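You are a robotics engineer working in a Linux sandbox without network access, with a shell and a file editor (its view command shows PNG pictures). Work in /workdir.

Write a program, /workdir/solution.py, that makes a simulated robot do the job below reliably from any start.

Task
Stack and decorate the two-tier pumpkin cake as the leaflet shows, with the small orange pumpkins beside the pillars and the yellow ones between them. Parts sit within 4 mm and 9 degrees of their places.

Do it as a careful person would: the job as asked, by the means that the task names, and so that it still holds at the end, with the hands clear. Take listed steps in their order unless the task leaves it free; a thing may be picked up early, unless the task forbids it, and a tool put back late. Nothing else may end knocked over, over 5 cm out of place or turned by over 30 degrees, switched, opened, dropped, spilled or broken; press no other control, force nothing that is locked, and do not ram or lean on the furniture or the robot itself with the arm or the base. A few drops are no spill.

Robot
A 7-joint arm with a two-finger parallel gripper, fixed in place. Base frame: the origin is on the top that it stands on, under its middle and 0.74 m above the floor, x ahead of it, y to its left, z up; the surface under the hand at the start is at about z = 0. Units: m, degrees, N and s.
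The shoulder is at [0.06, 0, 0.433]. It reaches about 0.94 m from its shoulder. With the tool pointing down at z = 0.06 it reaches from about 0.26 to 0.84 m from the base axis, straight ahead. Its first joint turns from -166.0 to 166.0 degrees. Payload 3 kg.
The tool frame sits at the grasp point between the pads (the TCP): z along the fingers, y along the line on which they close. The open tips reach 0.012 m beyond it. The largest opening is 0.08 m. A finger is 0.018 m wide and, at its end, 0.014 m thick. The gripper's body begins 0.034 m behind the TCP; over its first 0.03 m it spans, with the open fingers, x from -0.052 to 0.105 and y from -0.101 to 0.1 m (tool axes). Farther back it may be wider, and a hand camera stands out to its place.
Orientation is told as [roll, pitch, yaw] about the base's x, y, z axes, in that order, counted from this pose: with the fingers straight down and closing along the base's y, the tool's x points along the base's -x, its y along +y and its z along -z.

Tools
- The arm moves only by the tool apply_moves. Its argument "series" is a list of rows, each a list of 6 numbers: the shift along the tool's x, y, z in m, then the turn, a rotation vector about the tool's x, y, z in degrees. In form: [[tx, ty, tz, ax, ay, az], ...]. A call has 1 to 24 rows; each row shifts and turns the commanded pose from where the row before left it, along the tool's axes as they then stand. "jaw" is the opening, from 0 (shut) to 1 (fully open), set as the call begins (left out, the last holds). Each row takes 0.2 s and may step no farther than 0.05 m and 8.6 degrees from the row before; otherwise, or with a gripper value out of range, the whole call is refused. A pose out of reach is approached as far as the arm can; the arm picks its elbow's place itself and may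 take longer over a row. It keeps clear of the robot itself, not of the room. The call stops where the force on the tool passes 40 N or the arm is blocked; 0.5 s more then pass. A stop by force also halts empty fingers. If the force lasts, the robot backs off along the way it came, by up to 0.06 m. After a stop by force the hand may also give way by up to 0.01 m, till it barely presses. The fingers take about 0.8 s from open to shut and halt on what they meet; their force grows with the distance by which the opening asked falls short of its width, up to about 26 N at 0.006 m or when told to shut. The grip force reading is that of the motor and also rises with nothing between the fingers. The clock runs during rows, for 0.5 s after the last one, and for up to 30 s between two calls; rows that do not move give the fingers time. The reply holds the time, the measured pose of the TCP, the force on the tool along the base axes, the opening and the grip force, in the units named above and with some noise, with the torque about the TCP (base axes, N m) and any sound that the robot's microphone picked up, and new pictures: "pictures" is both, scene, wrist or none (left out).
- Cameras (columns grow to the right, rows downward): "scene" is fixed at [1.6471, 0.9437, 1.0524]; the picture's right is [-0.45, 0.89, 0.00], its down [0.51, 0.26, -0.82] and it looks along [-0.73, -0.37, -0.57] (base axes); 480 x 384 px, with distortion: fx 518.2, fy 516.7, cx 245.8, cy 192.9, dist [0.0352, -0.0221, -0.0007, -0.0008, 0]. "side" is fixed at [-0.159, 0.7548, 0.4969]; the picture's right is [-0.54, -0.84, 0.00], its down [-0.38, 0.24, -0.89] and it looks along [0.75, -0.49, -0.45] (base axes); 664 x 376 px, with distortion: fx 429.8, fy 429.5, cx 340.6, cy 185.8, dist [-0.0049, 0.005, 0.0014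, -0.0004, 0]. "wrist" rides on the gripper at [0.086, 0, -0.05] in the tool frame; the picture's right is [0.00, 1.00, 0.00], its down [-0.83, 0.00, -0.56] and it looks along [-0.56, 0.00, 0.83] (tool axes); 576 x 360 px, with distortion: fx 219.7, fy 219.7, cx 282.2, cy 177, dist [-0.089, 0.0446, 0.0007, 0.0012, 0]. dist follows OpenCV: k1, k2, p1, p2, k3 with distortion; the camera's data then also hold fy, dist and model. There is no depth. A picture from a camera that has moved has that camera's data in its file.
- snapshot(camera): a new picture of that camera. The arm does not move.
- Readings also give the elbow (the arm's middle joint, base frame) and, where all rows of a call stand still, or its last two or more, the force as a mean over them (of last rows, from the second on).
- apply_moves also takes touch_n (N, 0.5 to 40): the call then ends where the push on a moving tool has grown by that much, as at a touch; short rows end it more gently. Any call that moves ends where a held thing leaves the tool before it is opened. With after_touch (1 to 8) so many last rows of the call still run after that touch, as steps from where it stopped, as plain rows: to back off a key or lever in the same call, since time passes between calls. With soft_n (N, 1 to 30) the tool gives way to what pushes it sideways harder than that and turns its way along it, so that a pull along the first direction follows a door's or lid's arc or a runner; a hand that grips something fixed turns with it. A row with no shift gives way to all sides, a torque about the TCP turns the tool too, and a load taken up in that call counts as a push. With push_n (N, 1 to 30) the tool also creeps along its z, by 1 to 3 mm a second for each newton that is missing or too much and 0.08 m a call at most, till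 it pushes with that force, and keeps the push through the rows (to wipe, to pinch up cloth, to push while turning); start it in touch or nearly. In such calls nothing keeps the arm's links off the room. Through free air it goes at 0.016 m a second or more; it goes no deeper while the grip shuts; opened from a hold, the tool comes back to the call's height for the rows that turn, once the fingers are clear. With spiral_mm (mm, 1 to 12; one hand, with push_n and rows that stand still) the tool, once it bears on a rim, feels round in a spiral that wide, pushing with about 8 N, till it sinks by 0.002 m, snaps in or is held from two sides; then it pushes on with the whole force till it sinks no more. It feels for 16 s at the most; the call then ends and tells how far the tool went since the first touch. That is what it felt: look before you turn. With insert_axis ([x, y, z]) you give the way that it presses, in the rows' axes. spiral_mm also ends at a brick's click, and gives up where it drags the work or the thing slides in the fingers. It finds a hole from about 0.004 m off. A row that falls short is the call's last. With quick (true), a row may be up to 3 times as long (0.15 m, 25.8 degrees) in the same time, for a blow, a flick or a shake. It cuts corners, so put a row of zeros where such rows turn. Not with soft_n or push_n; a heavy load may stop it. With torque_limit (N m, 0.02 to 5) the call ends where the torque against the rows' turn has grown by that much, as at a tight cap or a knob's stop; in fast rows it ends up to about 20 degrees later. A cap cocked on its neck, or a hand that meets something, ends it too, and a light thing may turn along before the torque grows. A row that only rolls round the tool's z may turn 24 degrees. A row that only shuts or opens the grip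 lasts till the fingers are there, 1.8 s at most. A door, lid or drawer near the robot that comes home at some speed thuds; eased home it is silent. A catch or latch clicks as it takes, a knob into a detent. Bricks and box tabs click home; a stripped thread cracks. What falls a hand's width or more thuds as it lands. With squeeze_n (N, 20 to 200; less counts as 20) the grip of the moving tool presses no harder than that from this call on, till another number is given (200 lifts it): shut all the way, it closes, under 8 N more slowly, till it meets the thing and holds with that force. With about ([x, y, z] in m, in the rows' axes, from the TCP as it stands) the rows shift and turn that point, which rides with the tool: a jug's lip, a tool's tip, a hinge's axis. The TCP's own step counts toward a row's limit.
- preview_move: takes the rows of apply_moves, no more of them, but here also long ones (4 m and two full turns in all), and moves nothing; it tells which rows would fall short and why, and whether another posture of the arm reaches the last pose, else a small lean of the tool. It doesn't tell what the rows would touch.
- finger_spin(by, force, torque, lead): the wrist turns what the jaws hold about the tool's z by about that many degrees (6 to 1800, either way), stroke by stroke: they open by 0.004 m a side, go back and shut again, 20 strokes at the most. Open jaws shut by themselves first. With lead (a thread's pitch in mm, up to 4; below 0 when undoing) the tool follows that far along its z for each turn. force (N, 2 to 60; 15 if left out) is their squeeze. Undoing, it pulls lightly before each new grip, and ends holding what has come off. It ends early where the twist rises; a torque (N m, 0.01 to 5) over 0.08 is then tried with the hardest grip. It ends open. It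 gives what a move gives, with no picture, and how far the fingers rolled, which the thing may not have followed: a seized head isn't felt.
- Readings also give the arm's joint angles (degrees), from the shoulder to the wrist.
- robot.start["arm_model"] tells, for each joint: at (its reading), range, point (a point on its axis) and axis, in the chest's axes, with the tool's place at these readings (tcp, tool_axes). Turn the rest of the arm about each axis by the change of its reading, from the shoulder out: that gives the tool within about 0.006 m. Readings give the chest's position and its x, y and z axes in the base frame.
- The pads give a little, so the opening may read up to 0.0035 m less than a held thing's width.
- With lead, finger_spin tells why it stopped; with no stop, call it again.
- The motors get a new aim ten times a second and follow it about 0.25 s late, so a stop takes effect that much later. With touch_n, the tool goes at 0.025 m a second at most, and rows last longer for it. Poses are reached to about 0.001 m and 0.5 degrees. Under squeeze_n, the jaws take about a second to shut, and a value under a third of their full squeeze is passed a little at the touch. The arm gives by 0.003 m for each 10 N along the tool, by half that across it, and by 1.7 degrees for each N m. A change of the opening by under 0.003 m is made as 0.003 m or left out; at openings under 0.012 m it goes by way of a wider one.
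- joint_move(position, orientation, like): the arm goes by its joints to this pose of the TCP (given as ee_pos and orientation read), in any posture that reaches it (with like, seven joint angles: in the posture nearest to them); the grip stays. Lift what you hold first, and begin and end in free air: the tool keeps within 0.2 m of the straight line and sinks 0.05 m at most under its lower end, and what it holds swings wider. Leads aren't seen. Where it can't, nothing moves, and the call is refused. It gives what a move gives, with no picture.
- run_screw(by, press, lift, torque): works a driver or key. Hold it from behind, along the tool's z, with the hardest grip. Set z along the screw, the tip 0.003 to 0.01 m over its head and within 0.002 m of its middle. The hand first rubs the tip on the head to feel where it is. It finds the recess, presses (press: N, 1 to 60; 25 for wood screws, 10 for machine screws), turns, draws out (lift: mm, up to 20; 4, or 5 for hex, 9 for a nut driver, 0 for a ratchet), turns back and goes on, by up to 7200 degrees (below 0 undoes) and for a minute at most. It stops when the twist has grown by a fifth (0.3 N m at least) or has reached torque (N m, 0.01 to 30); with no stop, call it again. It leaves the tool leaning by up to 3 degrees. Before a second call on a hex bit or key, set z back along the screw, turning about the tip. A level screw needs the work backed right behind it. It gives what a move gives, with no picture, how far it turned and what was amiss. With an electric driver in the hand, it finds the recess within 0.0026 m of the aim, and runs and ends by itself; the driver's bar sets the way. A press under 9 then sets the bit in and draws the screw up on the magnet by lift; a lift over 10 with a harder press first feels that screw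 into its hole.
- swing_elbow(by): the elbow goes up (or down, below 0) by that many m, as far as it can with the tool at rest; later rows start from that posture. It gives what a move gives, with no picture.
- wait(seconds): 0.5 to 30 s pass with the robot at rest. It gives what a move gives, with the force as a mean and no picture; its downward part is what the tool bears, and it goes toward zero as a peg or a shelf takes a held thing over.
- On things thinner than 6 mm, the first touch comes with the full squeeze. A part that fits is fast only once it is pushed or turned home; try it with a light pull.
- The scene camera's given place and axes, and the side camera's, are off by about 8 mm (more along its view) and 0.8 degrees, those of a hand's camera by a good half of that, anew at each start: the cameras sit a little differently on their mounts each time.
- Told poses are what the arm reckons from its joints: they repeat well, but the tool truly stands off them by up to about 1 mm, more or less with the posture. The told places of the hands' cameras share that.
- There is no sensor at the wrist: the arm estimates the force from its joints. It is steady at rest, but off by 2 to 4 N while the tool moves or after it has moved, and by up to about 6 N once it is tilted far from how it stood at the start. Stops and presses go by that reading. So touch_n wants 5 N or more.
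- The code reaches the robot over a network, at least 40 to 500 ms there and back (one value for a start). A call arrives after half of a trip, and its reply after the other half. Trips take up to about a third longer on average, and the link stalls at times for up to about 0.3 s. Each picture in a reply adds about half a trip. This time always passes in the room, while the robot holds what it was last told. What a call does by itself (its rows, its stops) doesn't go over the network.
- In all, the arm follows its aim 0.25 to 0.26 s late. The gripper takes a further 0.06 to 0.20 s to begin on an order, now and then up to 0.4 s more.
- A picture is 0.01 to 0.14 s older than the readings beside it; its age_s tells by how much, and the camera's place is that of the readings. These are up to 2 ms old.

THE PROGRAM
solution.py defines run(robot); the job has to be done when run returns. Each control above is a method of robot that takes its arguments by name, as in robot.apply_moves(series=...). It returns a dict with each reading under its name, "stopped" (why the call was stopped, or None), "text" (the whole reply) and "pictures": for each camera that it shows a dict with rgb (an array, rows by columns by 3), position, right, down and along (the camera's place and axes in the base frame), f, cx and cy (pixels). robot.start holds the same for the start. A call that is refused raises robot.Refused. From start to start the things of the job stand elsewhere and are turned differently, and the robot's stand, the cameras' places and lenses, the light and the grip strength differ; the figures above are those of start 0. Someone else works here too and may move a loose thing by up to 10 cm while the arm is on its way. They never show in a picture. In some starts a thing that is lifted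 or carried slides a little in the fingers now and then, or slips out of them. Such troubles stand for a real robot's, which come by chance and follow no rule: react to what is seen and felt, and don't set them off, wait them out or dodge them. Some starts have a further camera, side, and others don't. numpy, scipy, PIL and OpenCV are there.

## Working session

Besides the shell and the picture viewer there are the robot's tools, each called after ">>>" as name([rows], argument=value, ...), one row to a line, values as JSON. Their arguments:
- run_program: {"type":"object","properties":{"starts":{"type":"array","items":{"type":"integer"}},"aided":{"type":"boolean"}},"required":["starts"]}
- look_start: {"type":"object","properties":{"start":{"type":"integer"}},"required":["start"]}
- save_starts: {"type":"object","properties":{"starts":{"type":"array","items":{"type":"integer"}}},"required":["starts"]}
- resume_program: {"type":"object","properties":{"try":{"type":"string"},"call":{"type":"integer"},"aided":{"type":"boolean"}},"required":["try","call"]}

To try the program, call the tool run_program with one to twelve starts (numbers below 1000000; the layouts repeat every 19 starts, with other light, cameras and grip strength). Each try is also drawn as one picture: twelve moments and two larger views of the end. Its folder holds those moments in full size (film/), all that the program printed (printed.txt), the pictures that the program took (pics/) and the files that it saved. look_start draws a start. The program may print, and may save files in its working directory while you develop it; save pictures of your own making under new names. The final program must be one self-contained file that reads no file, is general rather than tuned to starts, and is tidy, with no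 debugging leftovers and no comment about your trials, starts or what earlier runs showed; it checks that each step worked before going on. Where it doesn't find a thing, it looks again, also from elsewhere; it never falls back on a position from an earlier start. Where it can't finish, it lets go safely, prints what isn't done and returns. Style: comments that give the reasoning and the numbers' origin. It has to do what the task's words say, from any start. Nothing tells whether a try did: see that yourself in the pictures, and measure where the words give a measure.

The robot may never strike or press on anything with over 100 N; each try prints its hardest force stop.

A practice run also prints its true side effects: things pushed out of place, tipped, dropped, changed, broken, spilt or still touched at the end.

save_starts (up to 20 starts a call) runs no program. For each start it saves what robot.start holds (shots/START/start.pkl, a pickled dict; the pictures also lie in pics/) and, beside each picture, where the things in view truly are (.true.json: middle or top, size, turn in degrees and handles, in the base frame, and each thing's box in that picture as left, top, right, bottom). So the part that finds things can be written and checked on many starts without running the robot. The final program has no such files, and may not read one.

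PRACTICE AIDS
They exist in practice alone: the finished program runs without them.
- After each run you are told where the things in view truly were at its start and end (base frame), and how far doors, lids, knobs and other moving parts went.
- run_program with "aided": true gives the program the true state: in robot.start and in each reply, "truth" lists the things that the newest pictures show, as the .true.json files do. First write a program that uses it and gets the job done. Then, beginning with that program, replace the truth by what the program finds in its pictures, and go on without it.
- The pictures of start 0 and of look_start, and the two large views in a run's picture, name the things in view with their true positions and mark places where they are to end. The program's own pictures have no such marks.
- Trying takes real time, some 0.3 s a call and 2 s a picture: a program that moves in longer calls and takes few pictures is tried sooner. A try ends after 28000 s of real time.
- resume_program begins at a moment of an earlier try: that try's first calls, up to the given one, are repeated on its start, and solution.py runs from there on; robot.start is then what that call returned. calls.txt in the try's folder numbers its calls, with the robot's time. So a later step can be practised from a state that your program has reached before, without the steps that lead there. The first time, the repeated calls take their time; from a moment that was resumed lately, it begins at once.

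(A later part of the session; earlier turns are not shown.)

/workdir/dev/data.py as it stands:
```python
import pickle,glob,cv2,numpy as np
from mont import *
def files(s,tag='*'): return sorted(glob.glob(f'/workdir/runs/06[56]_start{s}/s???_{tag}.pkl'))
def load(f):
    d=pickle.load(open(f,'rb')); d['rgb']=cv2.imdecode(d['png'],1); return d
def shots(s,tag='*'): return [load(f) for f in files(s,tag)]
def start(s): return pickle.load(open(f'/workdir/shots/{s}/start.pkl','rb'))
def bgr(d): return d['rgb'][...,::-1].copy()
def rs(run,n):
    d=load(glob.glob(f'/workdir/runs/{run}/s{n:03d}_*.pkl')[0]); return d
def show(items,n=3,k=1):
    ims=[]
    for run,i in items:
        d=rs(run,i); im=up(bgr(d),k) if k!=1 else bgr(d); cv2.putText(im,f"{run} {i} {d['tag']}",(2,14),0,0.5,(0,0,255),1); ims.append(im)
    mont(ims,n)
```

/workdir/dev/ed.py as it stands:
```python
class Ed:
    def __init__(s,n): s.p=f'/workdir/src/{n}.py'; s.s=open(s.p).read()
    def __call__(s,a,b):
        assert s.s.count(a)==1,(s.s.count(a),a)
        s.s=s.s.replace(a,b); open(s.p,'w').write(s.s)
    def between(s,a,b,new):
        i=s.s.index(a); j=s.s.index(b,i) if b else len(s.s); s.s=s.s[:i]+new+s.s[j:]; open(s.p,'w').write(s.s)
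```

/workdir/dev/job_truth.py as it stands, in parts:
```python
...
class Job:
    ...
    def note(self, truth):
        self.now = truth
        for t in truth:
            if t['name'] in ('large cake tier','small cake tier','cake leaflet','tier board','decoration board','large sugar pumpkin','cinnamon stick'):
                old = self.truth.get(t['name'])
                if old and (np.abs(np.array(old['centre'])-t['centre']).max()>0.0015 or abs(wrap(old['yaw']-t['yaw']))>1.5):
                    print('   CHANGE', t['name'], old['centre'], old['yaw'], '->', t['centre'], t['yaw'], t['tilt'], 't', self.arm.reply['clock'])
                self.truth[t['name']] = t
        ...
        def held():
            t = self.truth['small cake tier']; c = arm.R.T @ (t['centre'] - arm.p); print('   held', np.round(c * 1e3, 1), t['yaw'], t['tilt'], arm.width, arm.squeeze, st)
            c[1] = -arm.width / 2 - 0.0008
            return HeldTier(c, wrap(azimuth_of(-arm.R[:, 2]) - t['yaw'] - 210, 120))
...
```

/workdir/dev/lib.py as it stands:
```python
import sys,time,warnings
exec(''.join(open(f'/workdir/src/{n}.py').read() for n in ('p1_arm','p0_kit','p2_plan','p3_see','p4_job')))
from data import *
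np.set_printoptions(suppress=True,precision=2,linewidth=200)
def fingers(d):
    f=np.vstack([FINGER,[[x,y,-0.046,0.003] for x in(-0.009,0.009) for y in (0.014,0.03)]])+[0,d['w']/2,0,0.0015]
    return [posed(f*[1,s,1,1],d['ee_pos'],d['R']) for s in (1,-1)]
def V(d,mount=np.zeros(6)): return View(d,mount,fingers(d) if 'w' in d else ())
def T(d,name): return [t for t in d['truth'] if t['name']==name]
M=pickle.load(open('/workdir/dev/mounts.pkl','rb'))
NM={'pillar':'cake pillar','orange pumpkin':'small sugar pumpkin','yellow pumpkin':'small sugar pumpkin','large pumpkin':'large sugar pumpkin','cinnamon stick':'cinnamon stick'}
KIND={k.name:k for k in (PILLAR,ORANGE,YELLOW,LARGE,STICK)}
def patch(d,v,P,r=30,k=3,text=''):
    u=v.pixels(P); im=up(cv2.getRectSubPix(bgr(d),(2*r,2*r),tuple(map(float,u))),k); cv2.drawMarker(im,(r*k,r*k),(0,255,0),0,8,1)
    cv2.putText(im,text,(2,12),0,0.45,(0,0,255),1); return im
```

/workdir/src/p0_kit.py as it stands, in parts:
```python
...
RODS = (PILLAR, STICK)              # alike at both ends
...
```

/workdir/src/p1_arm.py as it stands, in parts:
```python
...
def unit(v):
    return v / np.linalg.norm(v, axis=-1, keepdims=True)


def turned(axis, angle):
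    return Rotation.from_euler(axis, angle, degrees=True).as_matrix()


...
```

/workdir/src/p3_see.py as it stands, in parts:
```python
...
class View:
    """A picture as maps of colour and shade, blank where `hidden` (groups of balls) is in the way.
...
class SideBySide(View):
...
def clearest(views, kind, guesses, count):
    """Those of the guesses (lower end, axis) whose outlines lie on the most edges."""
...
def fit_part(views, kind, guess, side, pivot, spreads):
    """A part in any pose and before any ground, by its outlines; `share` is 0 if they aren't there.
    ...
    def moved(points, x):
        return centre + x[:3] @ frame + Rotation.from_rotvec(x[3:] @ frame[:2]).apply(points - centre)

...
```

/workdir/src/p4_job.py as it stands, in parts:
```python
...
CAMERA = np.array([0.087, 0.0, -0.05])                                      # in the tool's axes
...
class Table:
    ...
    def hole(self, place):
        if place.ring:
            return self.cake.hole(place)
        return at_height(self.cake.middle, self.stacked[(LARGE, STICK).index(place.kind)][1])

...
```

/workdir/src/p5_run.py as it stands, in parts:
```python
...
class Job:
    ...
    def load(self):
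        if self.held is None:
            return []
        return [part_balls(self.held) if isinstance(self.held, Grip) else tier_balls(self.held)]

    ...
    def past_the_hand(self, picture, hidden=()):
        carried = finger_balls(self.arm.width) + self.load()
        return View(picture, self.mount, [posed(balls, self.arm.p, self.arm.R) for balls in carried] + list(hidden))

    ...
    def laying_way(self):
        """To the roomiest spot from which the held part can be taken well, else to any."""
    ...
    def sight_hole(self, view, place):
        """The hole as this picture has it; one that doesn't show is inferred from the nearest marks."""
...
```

View /workdir/dev/a.png

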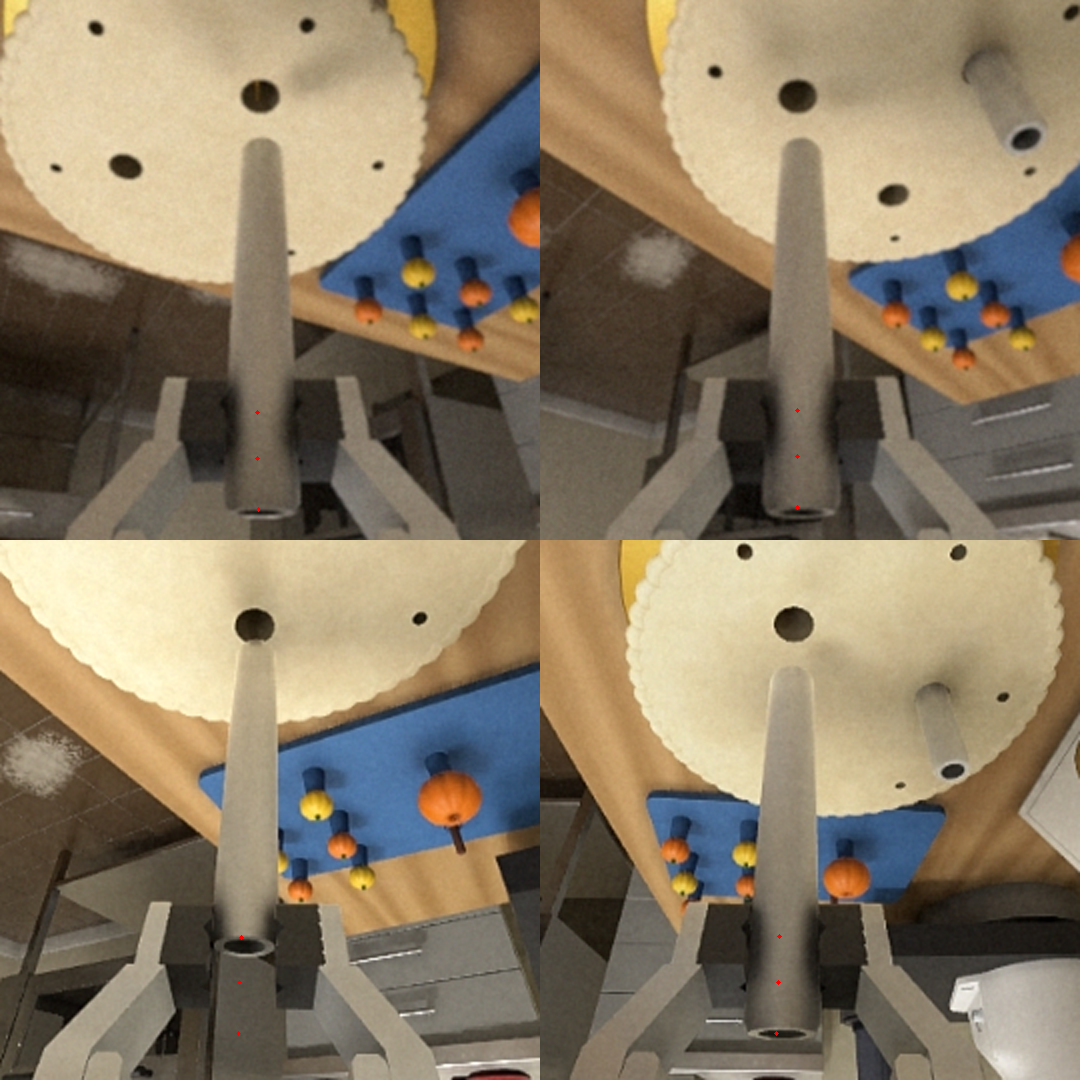

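```bash
cd /workdir/dev; sed -n '/^def part_edges/,/^def clearest/p;/^def fit_edges/,/^def /p' ../src/p3_see.py; cat > t25.py <<'EOF'
from lib import *
import sys
rows=[]
for f in sorted(glob.glob('/workdir/runs/18[3789]_*/s*_sightheldpart.pkl')+glob.glob('/workdir/runs/177_*/s*_sightheldpart.pkl')+glob.glob('/workdir/runs/19?_*/s*_sightheldpart.pkl')):
    d=load(f); name,tip,axis=d['held']; kind=KIND[name]
    if name[0] not in sys.argv[1]: continue
    if kind in RODS and abs(axis@unit(CAMERA))>0.8: continue
    p,R=d['ee_pos'],d['R']; view=View(d,d['mount']); L=kind.top-kind.foot
    ts=T(d,NM[name]); mid=lambda t,a:t+a*L/2
    if not ts: continue
    t=min(ts,key=lambda t:np.linalg.norm(np.array(t['centre'])-mid(p+R@tip,R@axis)))
    slides=np.arange(-0.002,kind.top-kind.grip+0.012,0.001); pitches=np.degrees(0.003/L)*np.arange(-4,5)
    guesses=[(p+R@turned('y',pi)@(tip-s*axis),R@turned('y',pi)@axis) for s,pi in itertools.product(slides,pitches)]
    out=[]
    for g in [(p+R@tip,R@axis)]+clearest([view],kind,guesses,3):
        o=fit_part([view],kind,g,R[:,1],-tip@axis,[0.001,0.0007,0.002,0.01,0.04])
        out.append((o.share,np.linalg.norm(mid(o.tip,o.axis)-t['centre'])*1e3,np.degrees(np.arccos(min(1,o.axis@R@axis)))))
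    rows.append((f[14:-18],name[:3],np.linalg.norm(mid(p+R@tip,R@axis)-t['centre'])*1e3,np.array(out)))
print(len(rows),'share of kept pose when right:',np.percentile([r[3][0,0] for r in rows if r[2]<3],[0,5,25,50,75]))
for r in rows:
    o=r[3]
    if r[2]>3 or (o[:,1]>4)[o[:,0]>o[0,0]-0.05].any(): print(r[0],r[1],'%.0f'%r[2],' | '.join('%.2f e%.0f a%.0f'%tuple(x) for x in o))
EOF
python3 t25.py p > o1 & python3 t25.py oylc > o2; wait; cat o1 o2
```

```text
def fit_edges(view, name, outline, spreads, span):
    """Moves a model till its edges lie where the map falls most steeply outward.

    outline(x) gives pixels and outward normals for the offsets x, whose likely sizes are `spreads`.
    Returns x and the share of the edge points that found their edge, or (None, 0).
    """
    spreads = np.array(spreads)
    x = np.zeros(len(spreads))
    for span in (span, min(span, 3.0), 2.0):
        pixels, normals = outline(x)
        steps, falls = steepness(view, name, pixels, normals, span)
        seen = np.isfinite(falls).all(axis=1)
        if seen.sum() < 0.4 * len(seen):
            return None, 0.0
        falls = falls[seen]
        peaks = falls.max(axis=1)
        top = (falls - 0.7 * peaks[:, None]).clip(0) * (np.abs(steps - steps[falls.argmax(axis=1), None]) < 2)
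        offsets = top @ steps / (top.sum(axis=1) + 1e-9)
        clear = peaks > max(0.6, 0.2 * np.median(peaks))        # 0.6 a quarter pixel is twice the grain
        slopes = np.stack([((outline(x + 0.1 * s)[0] - pixels) * normals).sum(axis=1)[seen] / 0.1
                           for s in np.diag(spreads)], axis=1)
        change, tolerance = np.zeros(len(x)), span
        for _ in range(8):
            weights = clear / (1 + ((offsets - slopes @ change) / tolerance) ** 2) ** 2 / 0.5 ** 2
            change = np.linalg.solve(slopes.T * weights @ slopes + np.eye(len(x)),
                                     slopes.T * weights @ offsets - x / spreads)
            tolerance = max(1.0, 0.7 * tolerance)
        x = x + change * spreads
    return x, np.mean(clear & (np.abs(offsets - slopes @ change) < 1.2))


def edge_normals(pixels, beside, beyond):
def part_edges(view, kind, tip, frame):
    """Points on the visible outlines of the pieces, and their normals in the picture."""
    points, normals, body = [], [], None
    for piece in part_pieces(kind):
        cloud = tip + np.vstack([circle(radius, height, 36) for radius, height in piece]) @ frame
        pixels = view.pixels(cloud).astype(np.float32)
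        if not np.isfinite(pixels).all():
            return None
        corners = (pixels @ COMPASS.T).argmax(axis=0)
        edges = list(zip(cloud[corners], COMPASS))
        for a, b in zip(corners, np.roll(corners, -1)):         # long straight sides, a point in 10 pixels
            side = pixels[b] - pixels[a]
            edges += [(point, unit(side[::-1] * [1, -1]))
                      for point in np.linspace(cloud[a], cloud[b], int(np.hypot(*side) / 10) + 1)[1:-1]]
        in_front = piece[0][1] > kind.sunk and (view.origin - cloud[0]) @ frame[2] > 0
        for point, normal in edges:
            if body is None or in_front or cv2.pointPolygonTest(body, view.pixels(point).tolist(), True) < -1.5:
                points.append(point)
                normals.append(normal)
        body = cv2.convexHull(pixels) if body is None else body
    return np.array(points), np.array(normals)


def part_frame(axis, side):
    across_it = unit(np.cross(side, axis))
    return np.array([across_it, np.cross(axis, across_it), axis])


def clearest(views, kind, guesses, count):
61 share of kept pose when right: [0.59 0.61 0.65 0.73 0.76]
177_start0/s011 pil 6 0.49 e9 a7 | 0.86 e5 a11 | 0.86 e5 a11 | 0.86 e5 a11
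188_start200/s011 pil 1 0.76 e1 a1 | 0.78 e2 a1 | 0.75 e2 a2 | 0.73 e18 a9
188_start200/s014 pil 1 0.89 e2 a1 | 0.89 e2 a1 | 0.91 e5 a3 | 0.86 e4 a3
188_start202/s008 pil 2 0.60 e2 a1 | 0.62 e2 a1 | 0.62 e2 a2 | 0.62 e26 a9
188_start203/s015 pil 19 0.51 e19 a3 | 0.74 e1 a1 | 0.73 e7 a7 | 0.81 e3 a1
189_start201/s014 pil 3 0.62 e3 a1 | 0.90 e3 a1 | 0.62 e3 a1 | 0.70 e3 a1
189_start206/s008 pil 1 0.73 e1 a1 | 0.73 e1 a1 | 0.72 e1 a1 | 0.78 e19 a7
189_start206/s009 pil 19 0.78 e20 a1 | 0.79 e24 a2 | 0.72 e21 a2 | 0.77 e24 a2
189_start206/s014 pil 20 0.72 e19 a1 | 0.79 e24 a3 | 0.74 e21 a2 | 0.73 e23 a2
111 share of kept pose when right: [0.75 0.79 0.86 0.89 0.91]
183_start25/s026 yel 4 0.51 e4 a5 | 0.87 e1 a1 | 0.87 e1 a1 | 0.87 e1 a1
188_start202/s029 yel 3 0.93 e1 a0 | 0.94 e1 a0 | 0.93 e1 a0 | 0.92 e1 a0
189_start204/s017 ora 1 0.77 e1 a1 | 0.69 e4 a10 | 0.73 e5 a10 | 0.78 e1 a1
```

```bash
cd /workdir/dev; python3 - <<'EOF'
from ed import Ed
e=Ed('p5_run')
e.between('''        view, (kind, tip, axis, *_) = View''','''    def sight_hole(''','''        view, (kind, tip, axis, *_) = View(picture, self.mount), self.origin.note
        if kind in RODS and abs(axis @ unit(CAMERA)) > 0.8:     # seen end on, it shows neither a slide nor a turn
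            return self.past_the_hand(picture)
        fit = fit_held(view, kind, arm.p, arm.R, tip, axis)
        if fit:
            # The lean is measured to 2.5 degrees only, and a pillar that is set by that much binds in its hole.
            seen = arm.R.T @ fit.axis
            axis = next((known for known in (self.held.axis, axis) if known @ seen > np.cos(np.radians(4))), seen)
            self.held = self.held._replace(tip=arm.R.T @ (fit.tip - arm.p), axis=axis)
        return self.past_the_hand(picture)

''')
e('self.origin = self.laying_way() or way','self.origin = self.laying_way() or self.origin')
e('''        if over[2] - arm.p[2] < min(depth / 2, 0.02):   # deeper than that it is guided, and slips on when let go
''','''        # From 2 cm deep on it is guided, and slips on when let go; a slide in the grip makes the depth less sure.
        if over[2] - arm.p[2] < min(depth / 2, 0.02 + np.linalg.norm(self.held.tip - self.origin.note.tip)):
''')
e=Ed('p3_see')
e('''def rod_pattern(''','''def fit_held(view, kind, p, R, tip, axis):
    """A part in the hand at (p, R), which took it with that tip and axis (tool axes); None if it isn't made out.

    Slid and pitched along the line of sight it looks much the same, so a change has to earn its
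    place: by a tenth more of the outline for each 15 mm that the tip would have moved.
    """
    slides = np.arange(-0.002, kind.top - kind.grip + 0.012, 0.001)
    pitches = np.degrees(0.003 / (kind.top - kind.foot)) * np.arange(-4, 5)
    guesses = [(p + R @ turned('y', pitch) @ (tip - slide * axis), R @ turned('y', pitch) @ axis)
               for slide, pitch in itertools.product(slides, pitches)]
    fits = [fit_part([view], kind, guess, R[:, 1], -tip @ axis, [0.001, 0.0007, 0.002, 0.01, 0.04])
            for guess in [(p + R @ tip, R @ axis)] + clearest([view], kind, guesses, 3)]
    best = max(fits, key=lambda fit: fit.share - np.linalg.norm(fit.tip - p - R @ tip) / 0.15)
    return best if best.share > 0.6 else None


def rod_pattern(''')
EOF
cat > t26.py <<'EOF'
from lib import *
import sys
# real sightings, and made-up slides: the "as taken" grip is moved back so that the part seems to have slid
res={}
for f in sorted(glob.glob('/workdir/runs/18[3789]_*/s*_sightheldpart.pkl')+glob.glob('/workdir/runs/19?_*/s*_sightheldpart.pkl')):
    d=load(f); name,tip,axis=d['held']; kind=KIND[name]
    if name[0] not in sys.argv[1] or kind in RODS and abs(axis@unit(CAMERA))>0.8 or '206/s009' in f or '206/s014' in f: continue
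    p,R=d['ee_pos'],d['R']; view=View(d,d['mount']); L=kind.top-kind.foot; ts=T(d,NM[name]); mid=lambda t,a:t+a*L/2
    if not ts: continue
    t=min(ts,key=lambda t:np.linalg.norm(np.array(t['centre'])-mid(p+R@tip,R@axis)))
    for back in eval(sys.argv[2]):
        o=fit_held(view,kind,p,R,tip+back*axis,axis); e=np.linalg.norm((mid(o.tip,o.axis) if o else mid(p+R@(tip+back*axis),R@axis))-t['centre'])*1e3
        res.setdefault((name[:3],back),[]).append(e)
        if e>4 and not back: print(f[14:-18],name,round(e),o and o.share)
for k,v in res.items(): print(k,len(v),np.percentile(v,[50,90,100]),(np.array(v)>4).sum())
EOF
python3 t26.py p "(0,0.005,0.012)" > o1 & python3 t26.py oylc "(0,0.005)" > o2; wait; cat o1 o2
```

```text
('pil', 0) 56 [1.23 2.55 3.28] 0
('pil', 0.005) 56 [1.75 5.94 7.9 ] 15
('pil', 0.012) 56 [ 1.55 10.32 29.69] 14
('ora', 0) 52 [1.09 1.71 2.08] 0
('ora', 0.005) 52 [1.09 1.71 2.23] 0
('yel', 0) 46 [1.11 1.9  2.19] 0
('yel', 0.005) 46 [1.14 1.88 2.16] 0
('lar', 0) 13 [1.85 2.32 2.4 ] 0
('lar', 0.005) 13 [1.85 2.34 2.4 ] 0
```

```bash
cd /workdir; ls; wc -l src/*.py; cat dev/mk.sh; ls runs | tail -5
```

```text
__pycache__
dev
pics
runs
shots
solution.py
src
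src_sandwich
start0
    57 src/p0_kit.py
   215 src/p1_arm.py
   203 src/p2_plan.py
   605 src/p3_see.py
   349 src/p4_job.py
   656 src/p5_run.py
  2085 total
cd /workdir; cat src/p1_arm.py src/p0_kit.py src/p2_plan.py src/p3_see.py src/p4_job.py src/p5_run.py "$@" > solution.py; python -m py_compile solution.py
188_start207
189_start201
189_start204
189_start206
189_start209
```

```bash
cd /workdir; echo "QUIET=False" > dev/e.py; sh dev/mk.sh dev/debug.py dev/e.py; cat dev/debug.py; cat dev/sum.sh; cat dev/lg.sh
```

```text
# ---- development wrapper (not part of the final program)
import pickle, sys, time, traceback, warnings
np.set_printoptions(suppress=True, precision=1, linewidth=200)
QUIET = False; _log = open('log.txt', 'w'); _all = open('all.txt', 'w'); _S = dict(n=0, calls=0, job=None, truth={})
def L(*a):
    j = _S['job']; print('%5.0f c%d' % (j.arm.reply['clock'], _S['calls']), *a, file=_log, flush=True)
class _Counted:
    def __init__(s, r): s._r = r; s.start = r.start; s.Refused = r.Refused
    def __getattr__(s, n):
        f = getattr(s._r, n)
        def g(**k):
            r = f(**k); _S['calls'] += 1
            if n != 'snapshot': print(_S['calls'], n[:5], len(k.get('series', [])), 'jaw %.4f' % (k['jaw'] * .08) if 'jaw' in k else '', r['clock'], r['ee_pos'], r['orientation'], r['contact_force'], r['grip_width'], r['grip_force'], (r.get('stopped') or '')[:40], file=_all, flush=True)
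            if r.get('stopped'): L('   STOP', n, r['stopped'][:70], r.get('contact_force'))
            for key in ('sound', 'sounds'):
                if r.get(key): L('   SOUND', r[key])
            return r
        return g
_pic = Arm.picture
def _picture(self):
    pic = _pic(self); f = sys._getframe(1); names = []
    while f: names.append(f.f_code.co_name); f = f.f_back
    tag = [n for n in names if n not in ('view', 'look_at', 'w', '<genexpr>', '<lambda>', '<listcomp>')][0].replace('_', '')
    j = _S['job']; d = dict(pic); del d['rgb']
    d.update(ee_pos=self.p, R=self.R, truth=self.reply.get('truth'), w=self.width, tag=tag, mount=j.mount, png=cv2.imencode('.png', pic['rgb'])[1],
             held=j.held and ((j.held.kind.name, j.held.tip, j.held.axis) if isinstance(j.held, Grip) else tuple(j.held)))
    pickle.dump(d, open(f"s{_S['n']:03d}_{tag}.pkl", 'wb')); _S['n'] += 1; _S['now'] = d['truth'] or []
    for t in _S['now']:
        if t['name'] in ('large cake tier', 'cake leaflet', 'tier board', 'decoration board', 'small cake tier'):
            o = _S['truth'].get(t['name']); _S['truth'][t['name']] = t
            if o and t['name'] != 'small cake tier' and (np.abs(np.array(o['centre']) - t['centre']).max() > 0.0015 or abs(wrap(o['yaw'] - t['yaw'])) > 1.5):
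                L('   CHANGE', t['name'], o['centre'], o['yaw'], '->', t['centre'], t['yaw'])
    return pic
Arm.picture = _picture
_NM = {'pillar': 'cake pillar', 'orange pumpkin': 'small sugar pumpkin', 'yellow pumpkin': 'small sugar pumpkin', 'large pumpkin': 'large sugar pumpkin', 'cinnamon stick': 'cinnamon stick'}
def _near(kind, p):
    c = [t for t in _S.get('now', []) if t['name'] == _NM[kind.name]]
    return min(c, key=lambda t: np.linalg.norm(np.array(t['centre']) - p)) if c else None
def _inhand(j):
    g = j.held; k = g.kind; m = j.arm.p + j.arm.R @ (g.tip + g.axis * (k.top - k.foot) / 2); t = _near(k, m)
    return t and (j.arm.R.T @ (t['centre'] - m) * 1e3, t['tilt'])
def _lying(k, f):
    m = f.tip + f.axis * (k.top - k.foot) / 2; t = _near(k, m)
    return t and (m * 1e3, 'err', (t['centre'] - m) * 1e3, 'tilt', round(np.degrees(np.arccos(f.axis[2]))), t['tilt'], 'share', round(f.share, 2))
def _tier(j):
    t = _S['truth'].get('small cake tier'); return t and (t['centre'], t['yaw'], t['tilt'])
def _placed(j, r, place):
    h = j.table.cake.hole(place) if place.ring else at_height(j.table.cake.middle, 0.2); t = _near(place.kind, h)
    return t and ((t['centre'] - h)[:2] * 1e3, t['foot_top_z'], t['tilt'])
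_after = dict(
    glance=lambda j, r: (j.table.cake, j.table.leaflet), overview=lambda j, r: (j.table.cake.middle * 1e3, j.table.leaflet.middle * 1e3, [len(p) for p in j.table.patches]),
    calibrate=lambda j, r: (j.mount * 1e3, j.table.cake.middle * 1e3, round(j.table.cake.yaw, 1)), locate_cake=lambda j, r: (j.table.cake.middle * 1e3, round(j.table.cake.yaw, 1)),
    look_at_boards=lambda j, r: ([k.name for k in j.missing()], len(j.table.waiting), j.table.tier is not None, 'pics', _S['n']),
    pick=lambda j, r, k: (k.name, j.arm.width, np.round(j.arm.q)), come_over=lambda j, r, p: (_inhand(j), 'slid', (j.held.tip - j.origin.note.tip) * 1e3, (j.held.axis - j.origin.note.axis) * 57.3), enters=lambda j, r, *a: r or None or 'MISS',
    find_fallen=lambda j, r, k: (k.name, _lying(k, r[0])), pick_up=lambda j, r, k: (j.arm.width, round(lean_of(j.held.axis)), j.held.tip * 1e3), confirm=lambda j, r, p: '', check_holder=lambda j, r: j.lost_at is None, add_part=lambda j, r, p: True, survey=lambda j, r: True,
    set_in=_placed, measure_tier=lambda j, r: ((j.table.tier - j.table.board.middle) * 1e3, round(j.table.board.yaw, 1), _tier(j)),
    sight_held_tier=lambda j, r: (j.held.middle * 1e3, j.held.axis * 57.3, round(j.held.offset), j.arm.width, j.arm.squeeze, _tier(j), np.round(j.arm.q)),
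    sandwich_force=lambda j, r: (j.sandwich, j.arm.width, round(r, 1)), return_tier=lambda j, r: '', stack_tier=lambda j, r: _tier(j), put_back=lambda j, r: '', back_off=lambda j, r: '')
def _wrap(name, after):
    f = getattr(Job, name)
    def w(self, *a, **k):
        try: r = f(self, *a, **k)
        except Exception as e:
            if not getattr(e, 'told', 0):
                e.told = 1; L('TROUBLE in', name, e, 'pic', _S['n'] - 1); QUIET or print("TROUBLE", name, str(e)[:60])
                if not isinstance(e, Trouble): print('EXCEPTION'); L(traceback.format_exc())
            raise
        try: s = after(self, r, *a)
        except Exception as e: s = repr(e)
        if s is not True or name == 'check_holder': L(name, *(s if isinstance(s, tuple) else [s]))
        return r
    setattr(Job, name, w)
for _n, _a in _after.items():
    if hasattr(Job, _n): _wrap(_n, _a)
def run(robot):
    _S['job'] = job = Job(_Counted(robot)); t0 = time.process_time()
    job.run(); L('END cpu %.0f' % (time.process_time() - t0))
for _n in ('PILLAR', 'ORANGE', 'YELLOW', 'LARGE', 'STICK'): _S[globals()[_n].name] = _n
Kind.__repr__ = lambda k: _S[k.name]
def _save(name):
    f = getattr(Job, name)
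    def w(self, *a):
        with np.printoptions(precision=7, threshold=99999, suppress=True):
            open(f"state{_S['calls']:03d}_{name}.txt", 'w').write(repr(dict(table=vars(self.table), mount=self.mount, calibrated=self.calibrated, held=self.held, origin=self.origin and self.origin._replace(balls=[np.array([[0, 0, 0, 0.]])] * 5), lost_at=self.lost_at, strength=self.strength)))
        return f(self, *a)
    setattr(Job, name, w)
for _n in ('add_part', 'stack_tier', 'take_tier', 'set_in', 'survey', 'sight_held_tier'): _save(_n)
def restore(robot, text):
    _S['job'] = job = Job(_Counted(robot)); s = eval(text, dict(globals(), array=np.array))
    vars(job.table).update(s.pop('table')); vars(job).update(s); return job
def tr(robot, name='small cake tier'):
    for c in ('wrist', 'scene'):
        o = [t for t in robot.snapshot(camera=c)['truth'] if t['name'] == name]
        if o: return o[0]
# sum.sh run : the tier's closing and the troubles of each start
cd /workdir/runs; for d in $1_*; do echo "== $d"; awk '/jaw 0.04[0-9]4|jaw 0.04[0-9]5/{f=1;n=0} f{printf "%s%.1f/%s%s ", ($4=="jaw"?"["$5"]":""), ($4=="jaw"?$16:$14)*1000, ($4=="jaw"?$17:$15), (/stopped/?"S":""); if(++n>26||/jaw 0.08/){print ""; f=0}}' $d/all.txt; grep "sight_held" $d/log.txt | sed 's/.*tier \[ *\([^]]*\)\] \[ *\([^]]*\)\].*/(\1;\2)/' | tr -s ' \n' ' '; echo; grep "TROUBLE\|CHANGE\|SOUND" $d/log.txt | cut -c1-150; done
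cd /workdir/runs; for d in $1_*; do echo "== $d"; grep -v "back_off\|overview \|locate_cake \|look_at_boards \|calibrate \|glance \| pick \|add_part the .* not in the fingers" $d/log.txt | sed 's/array(//g; s/np.float64//g; s/  */ /g; s/stopped in //; s/the force on the tool changed by as much as was aske/TOUCH/' | cut -d' ' -f2- | cut -c1-140; done
```

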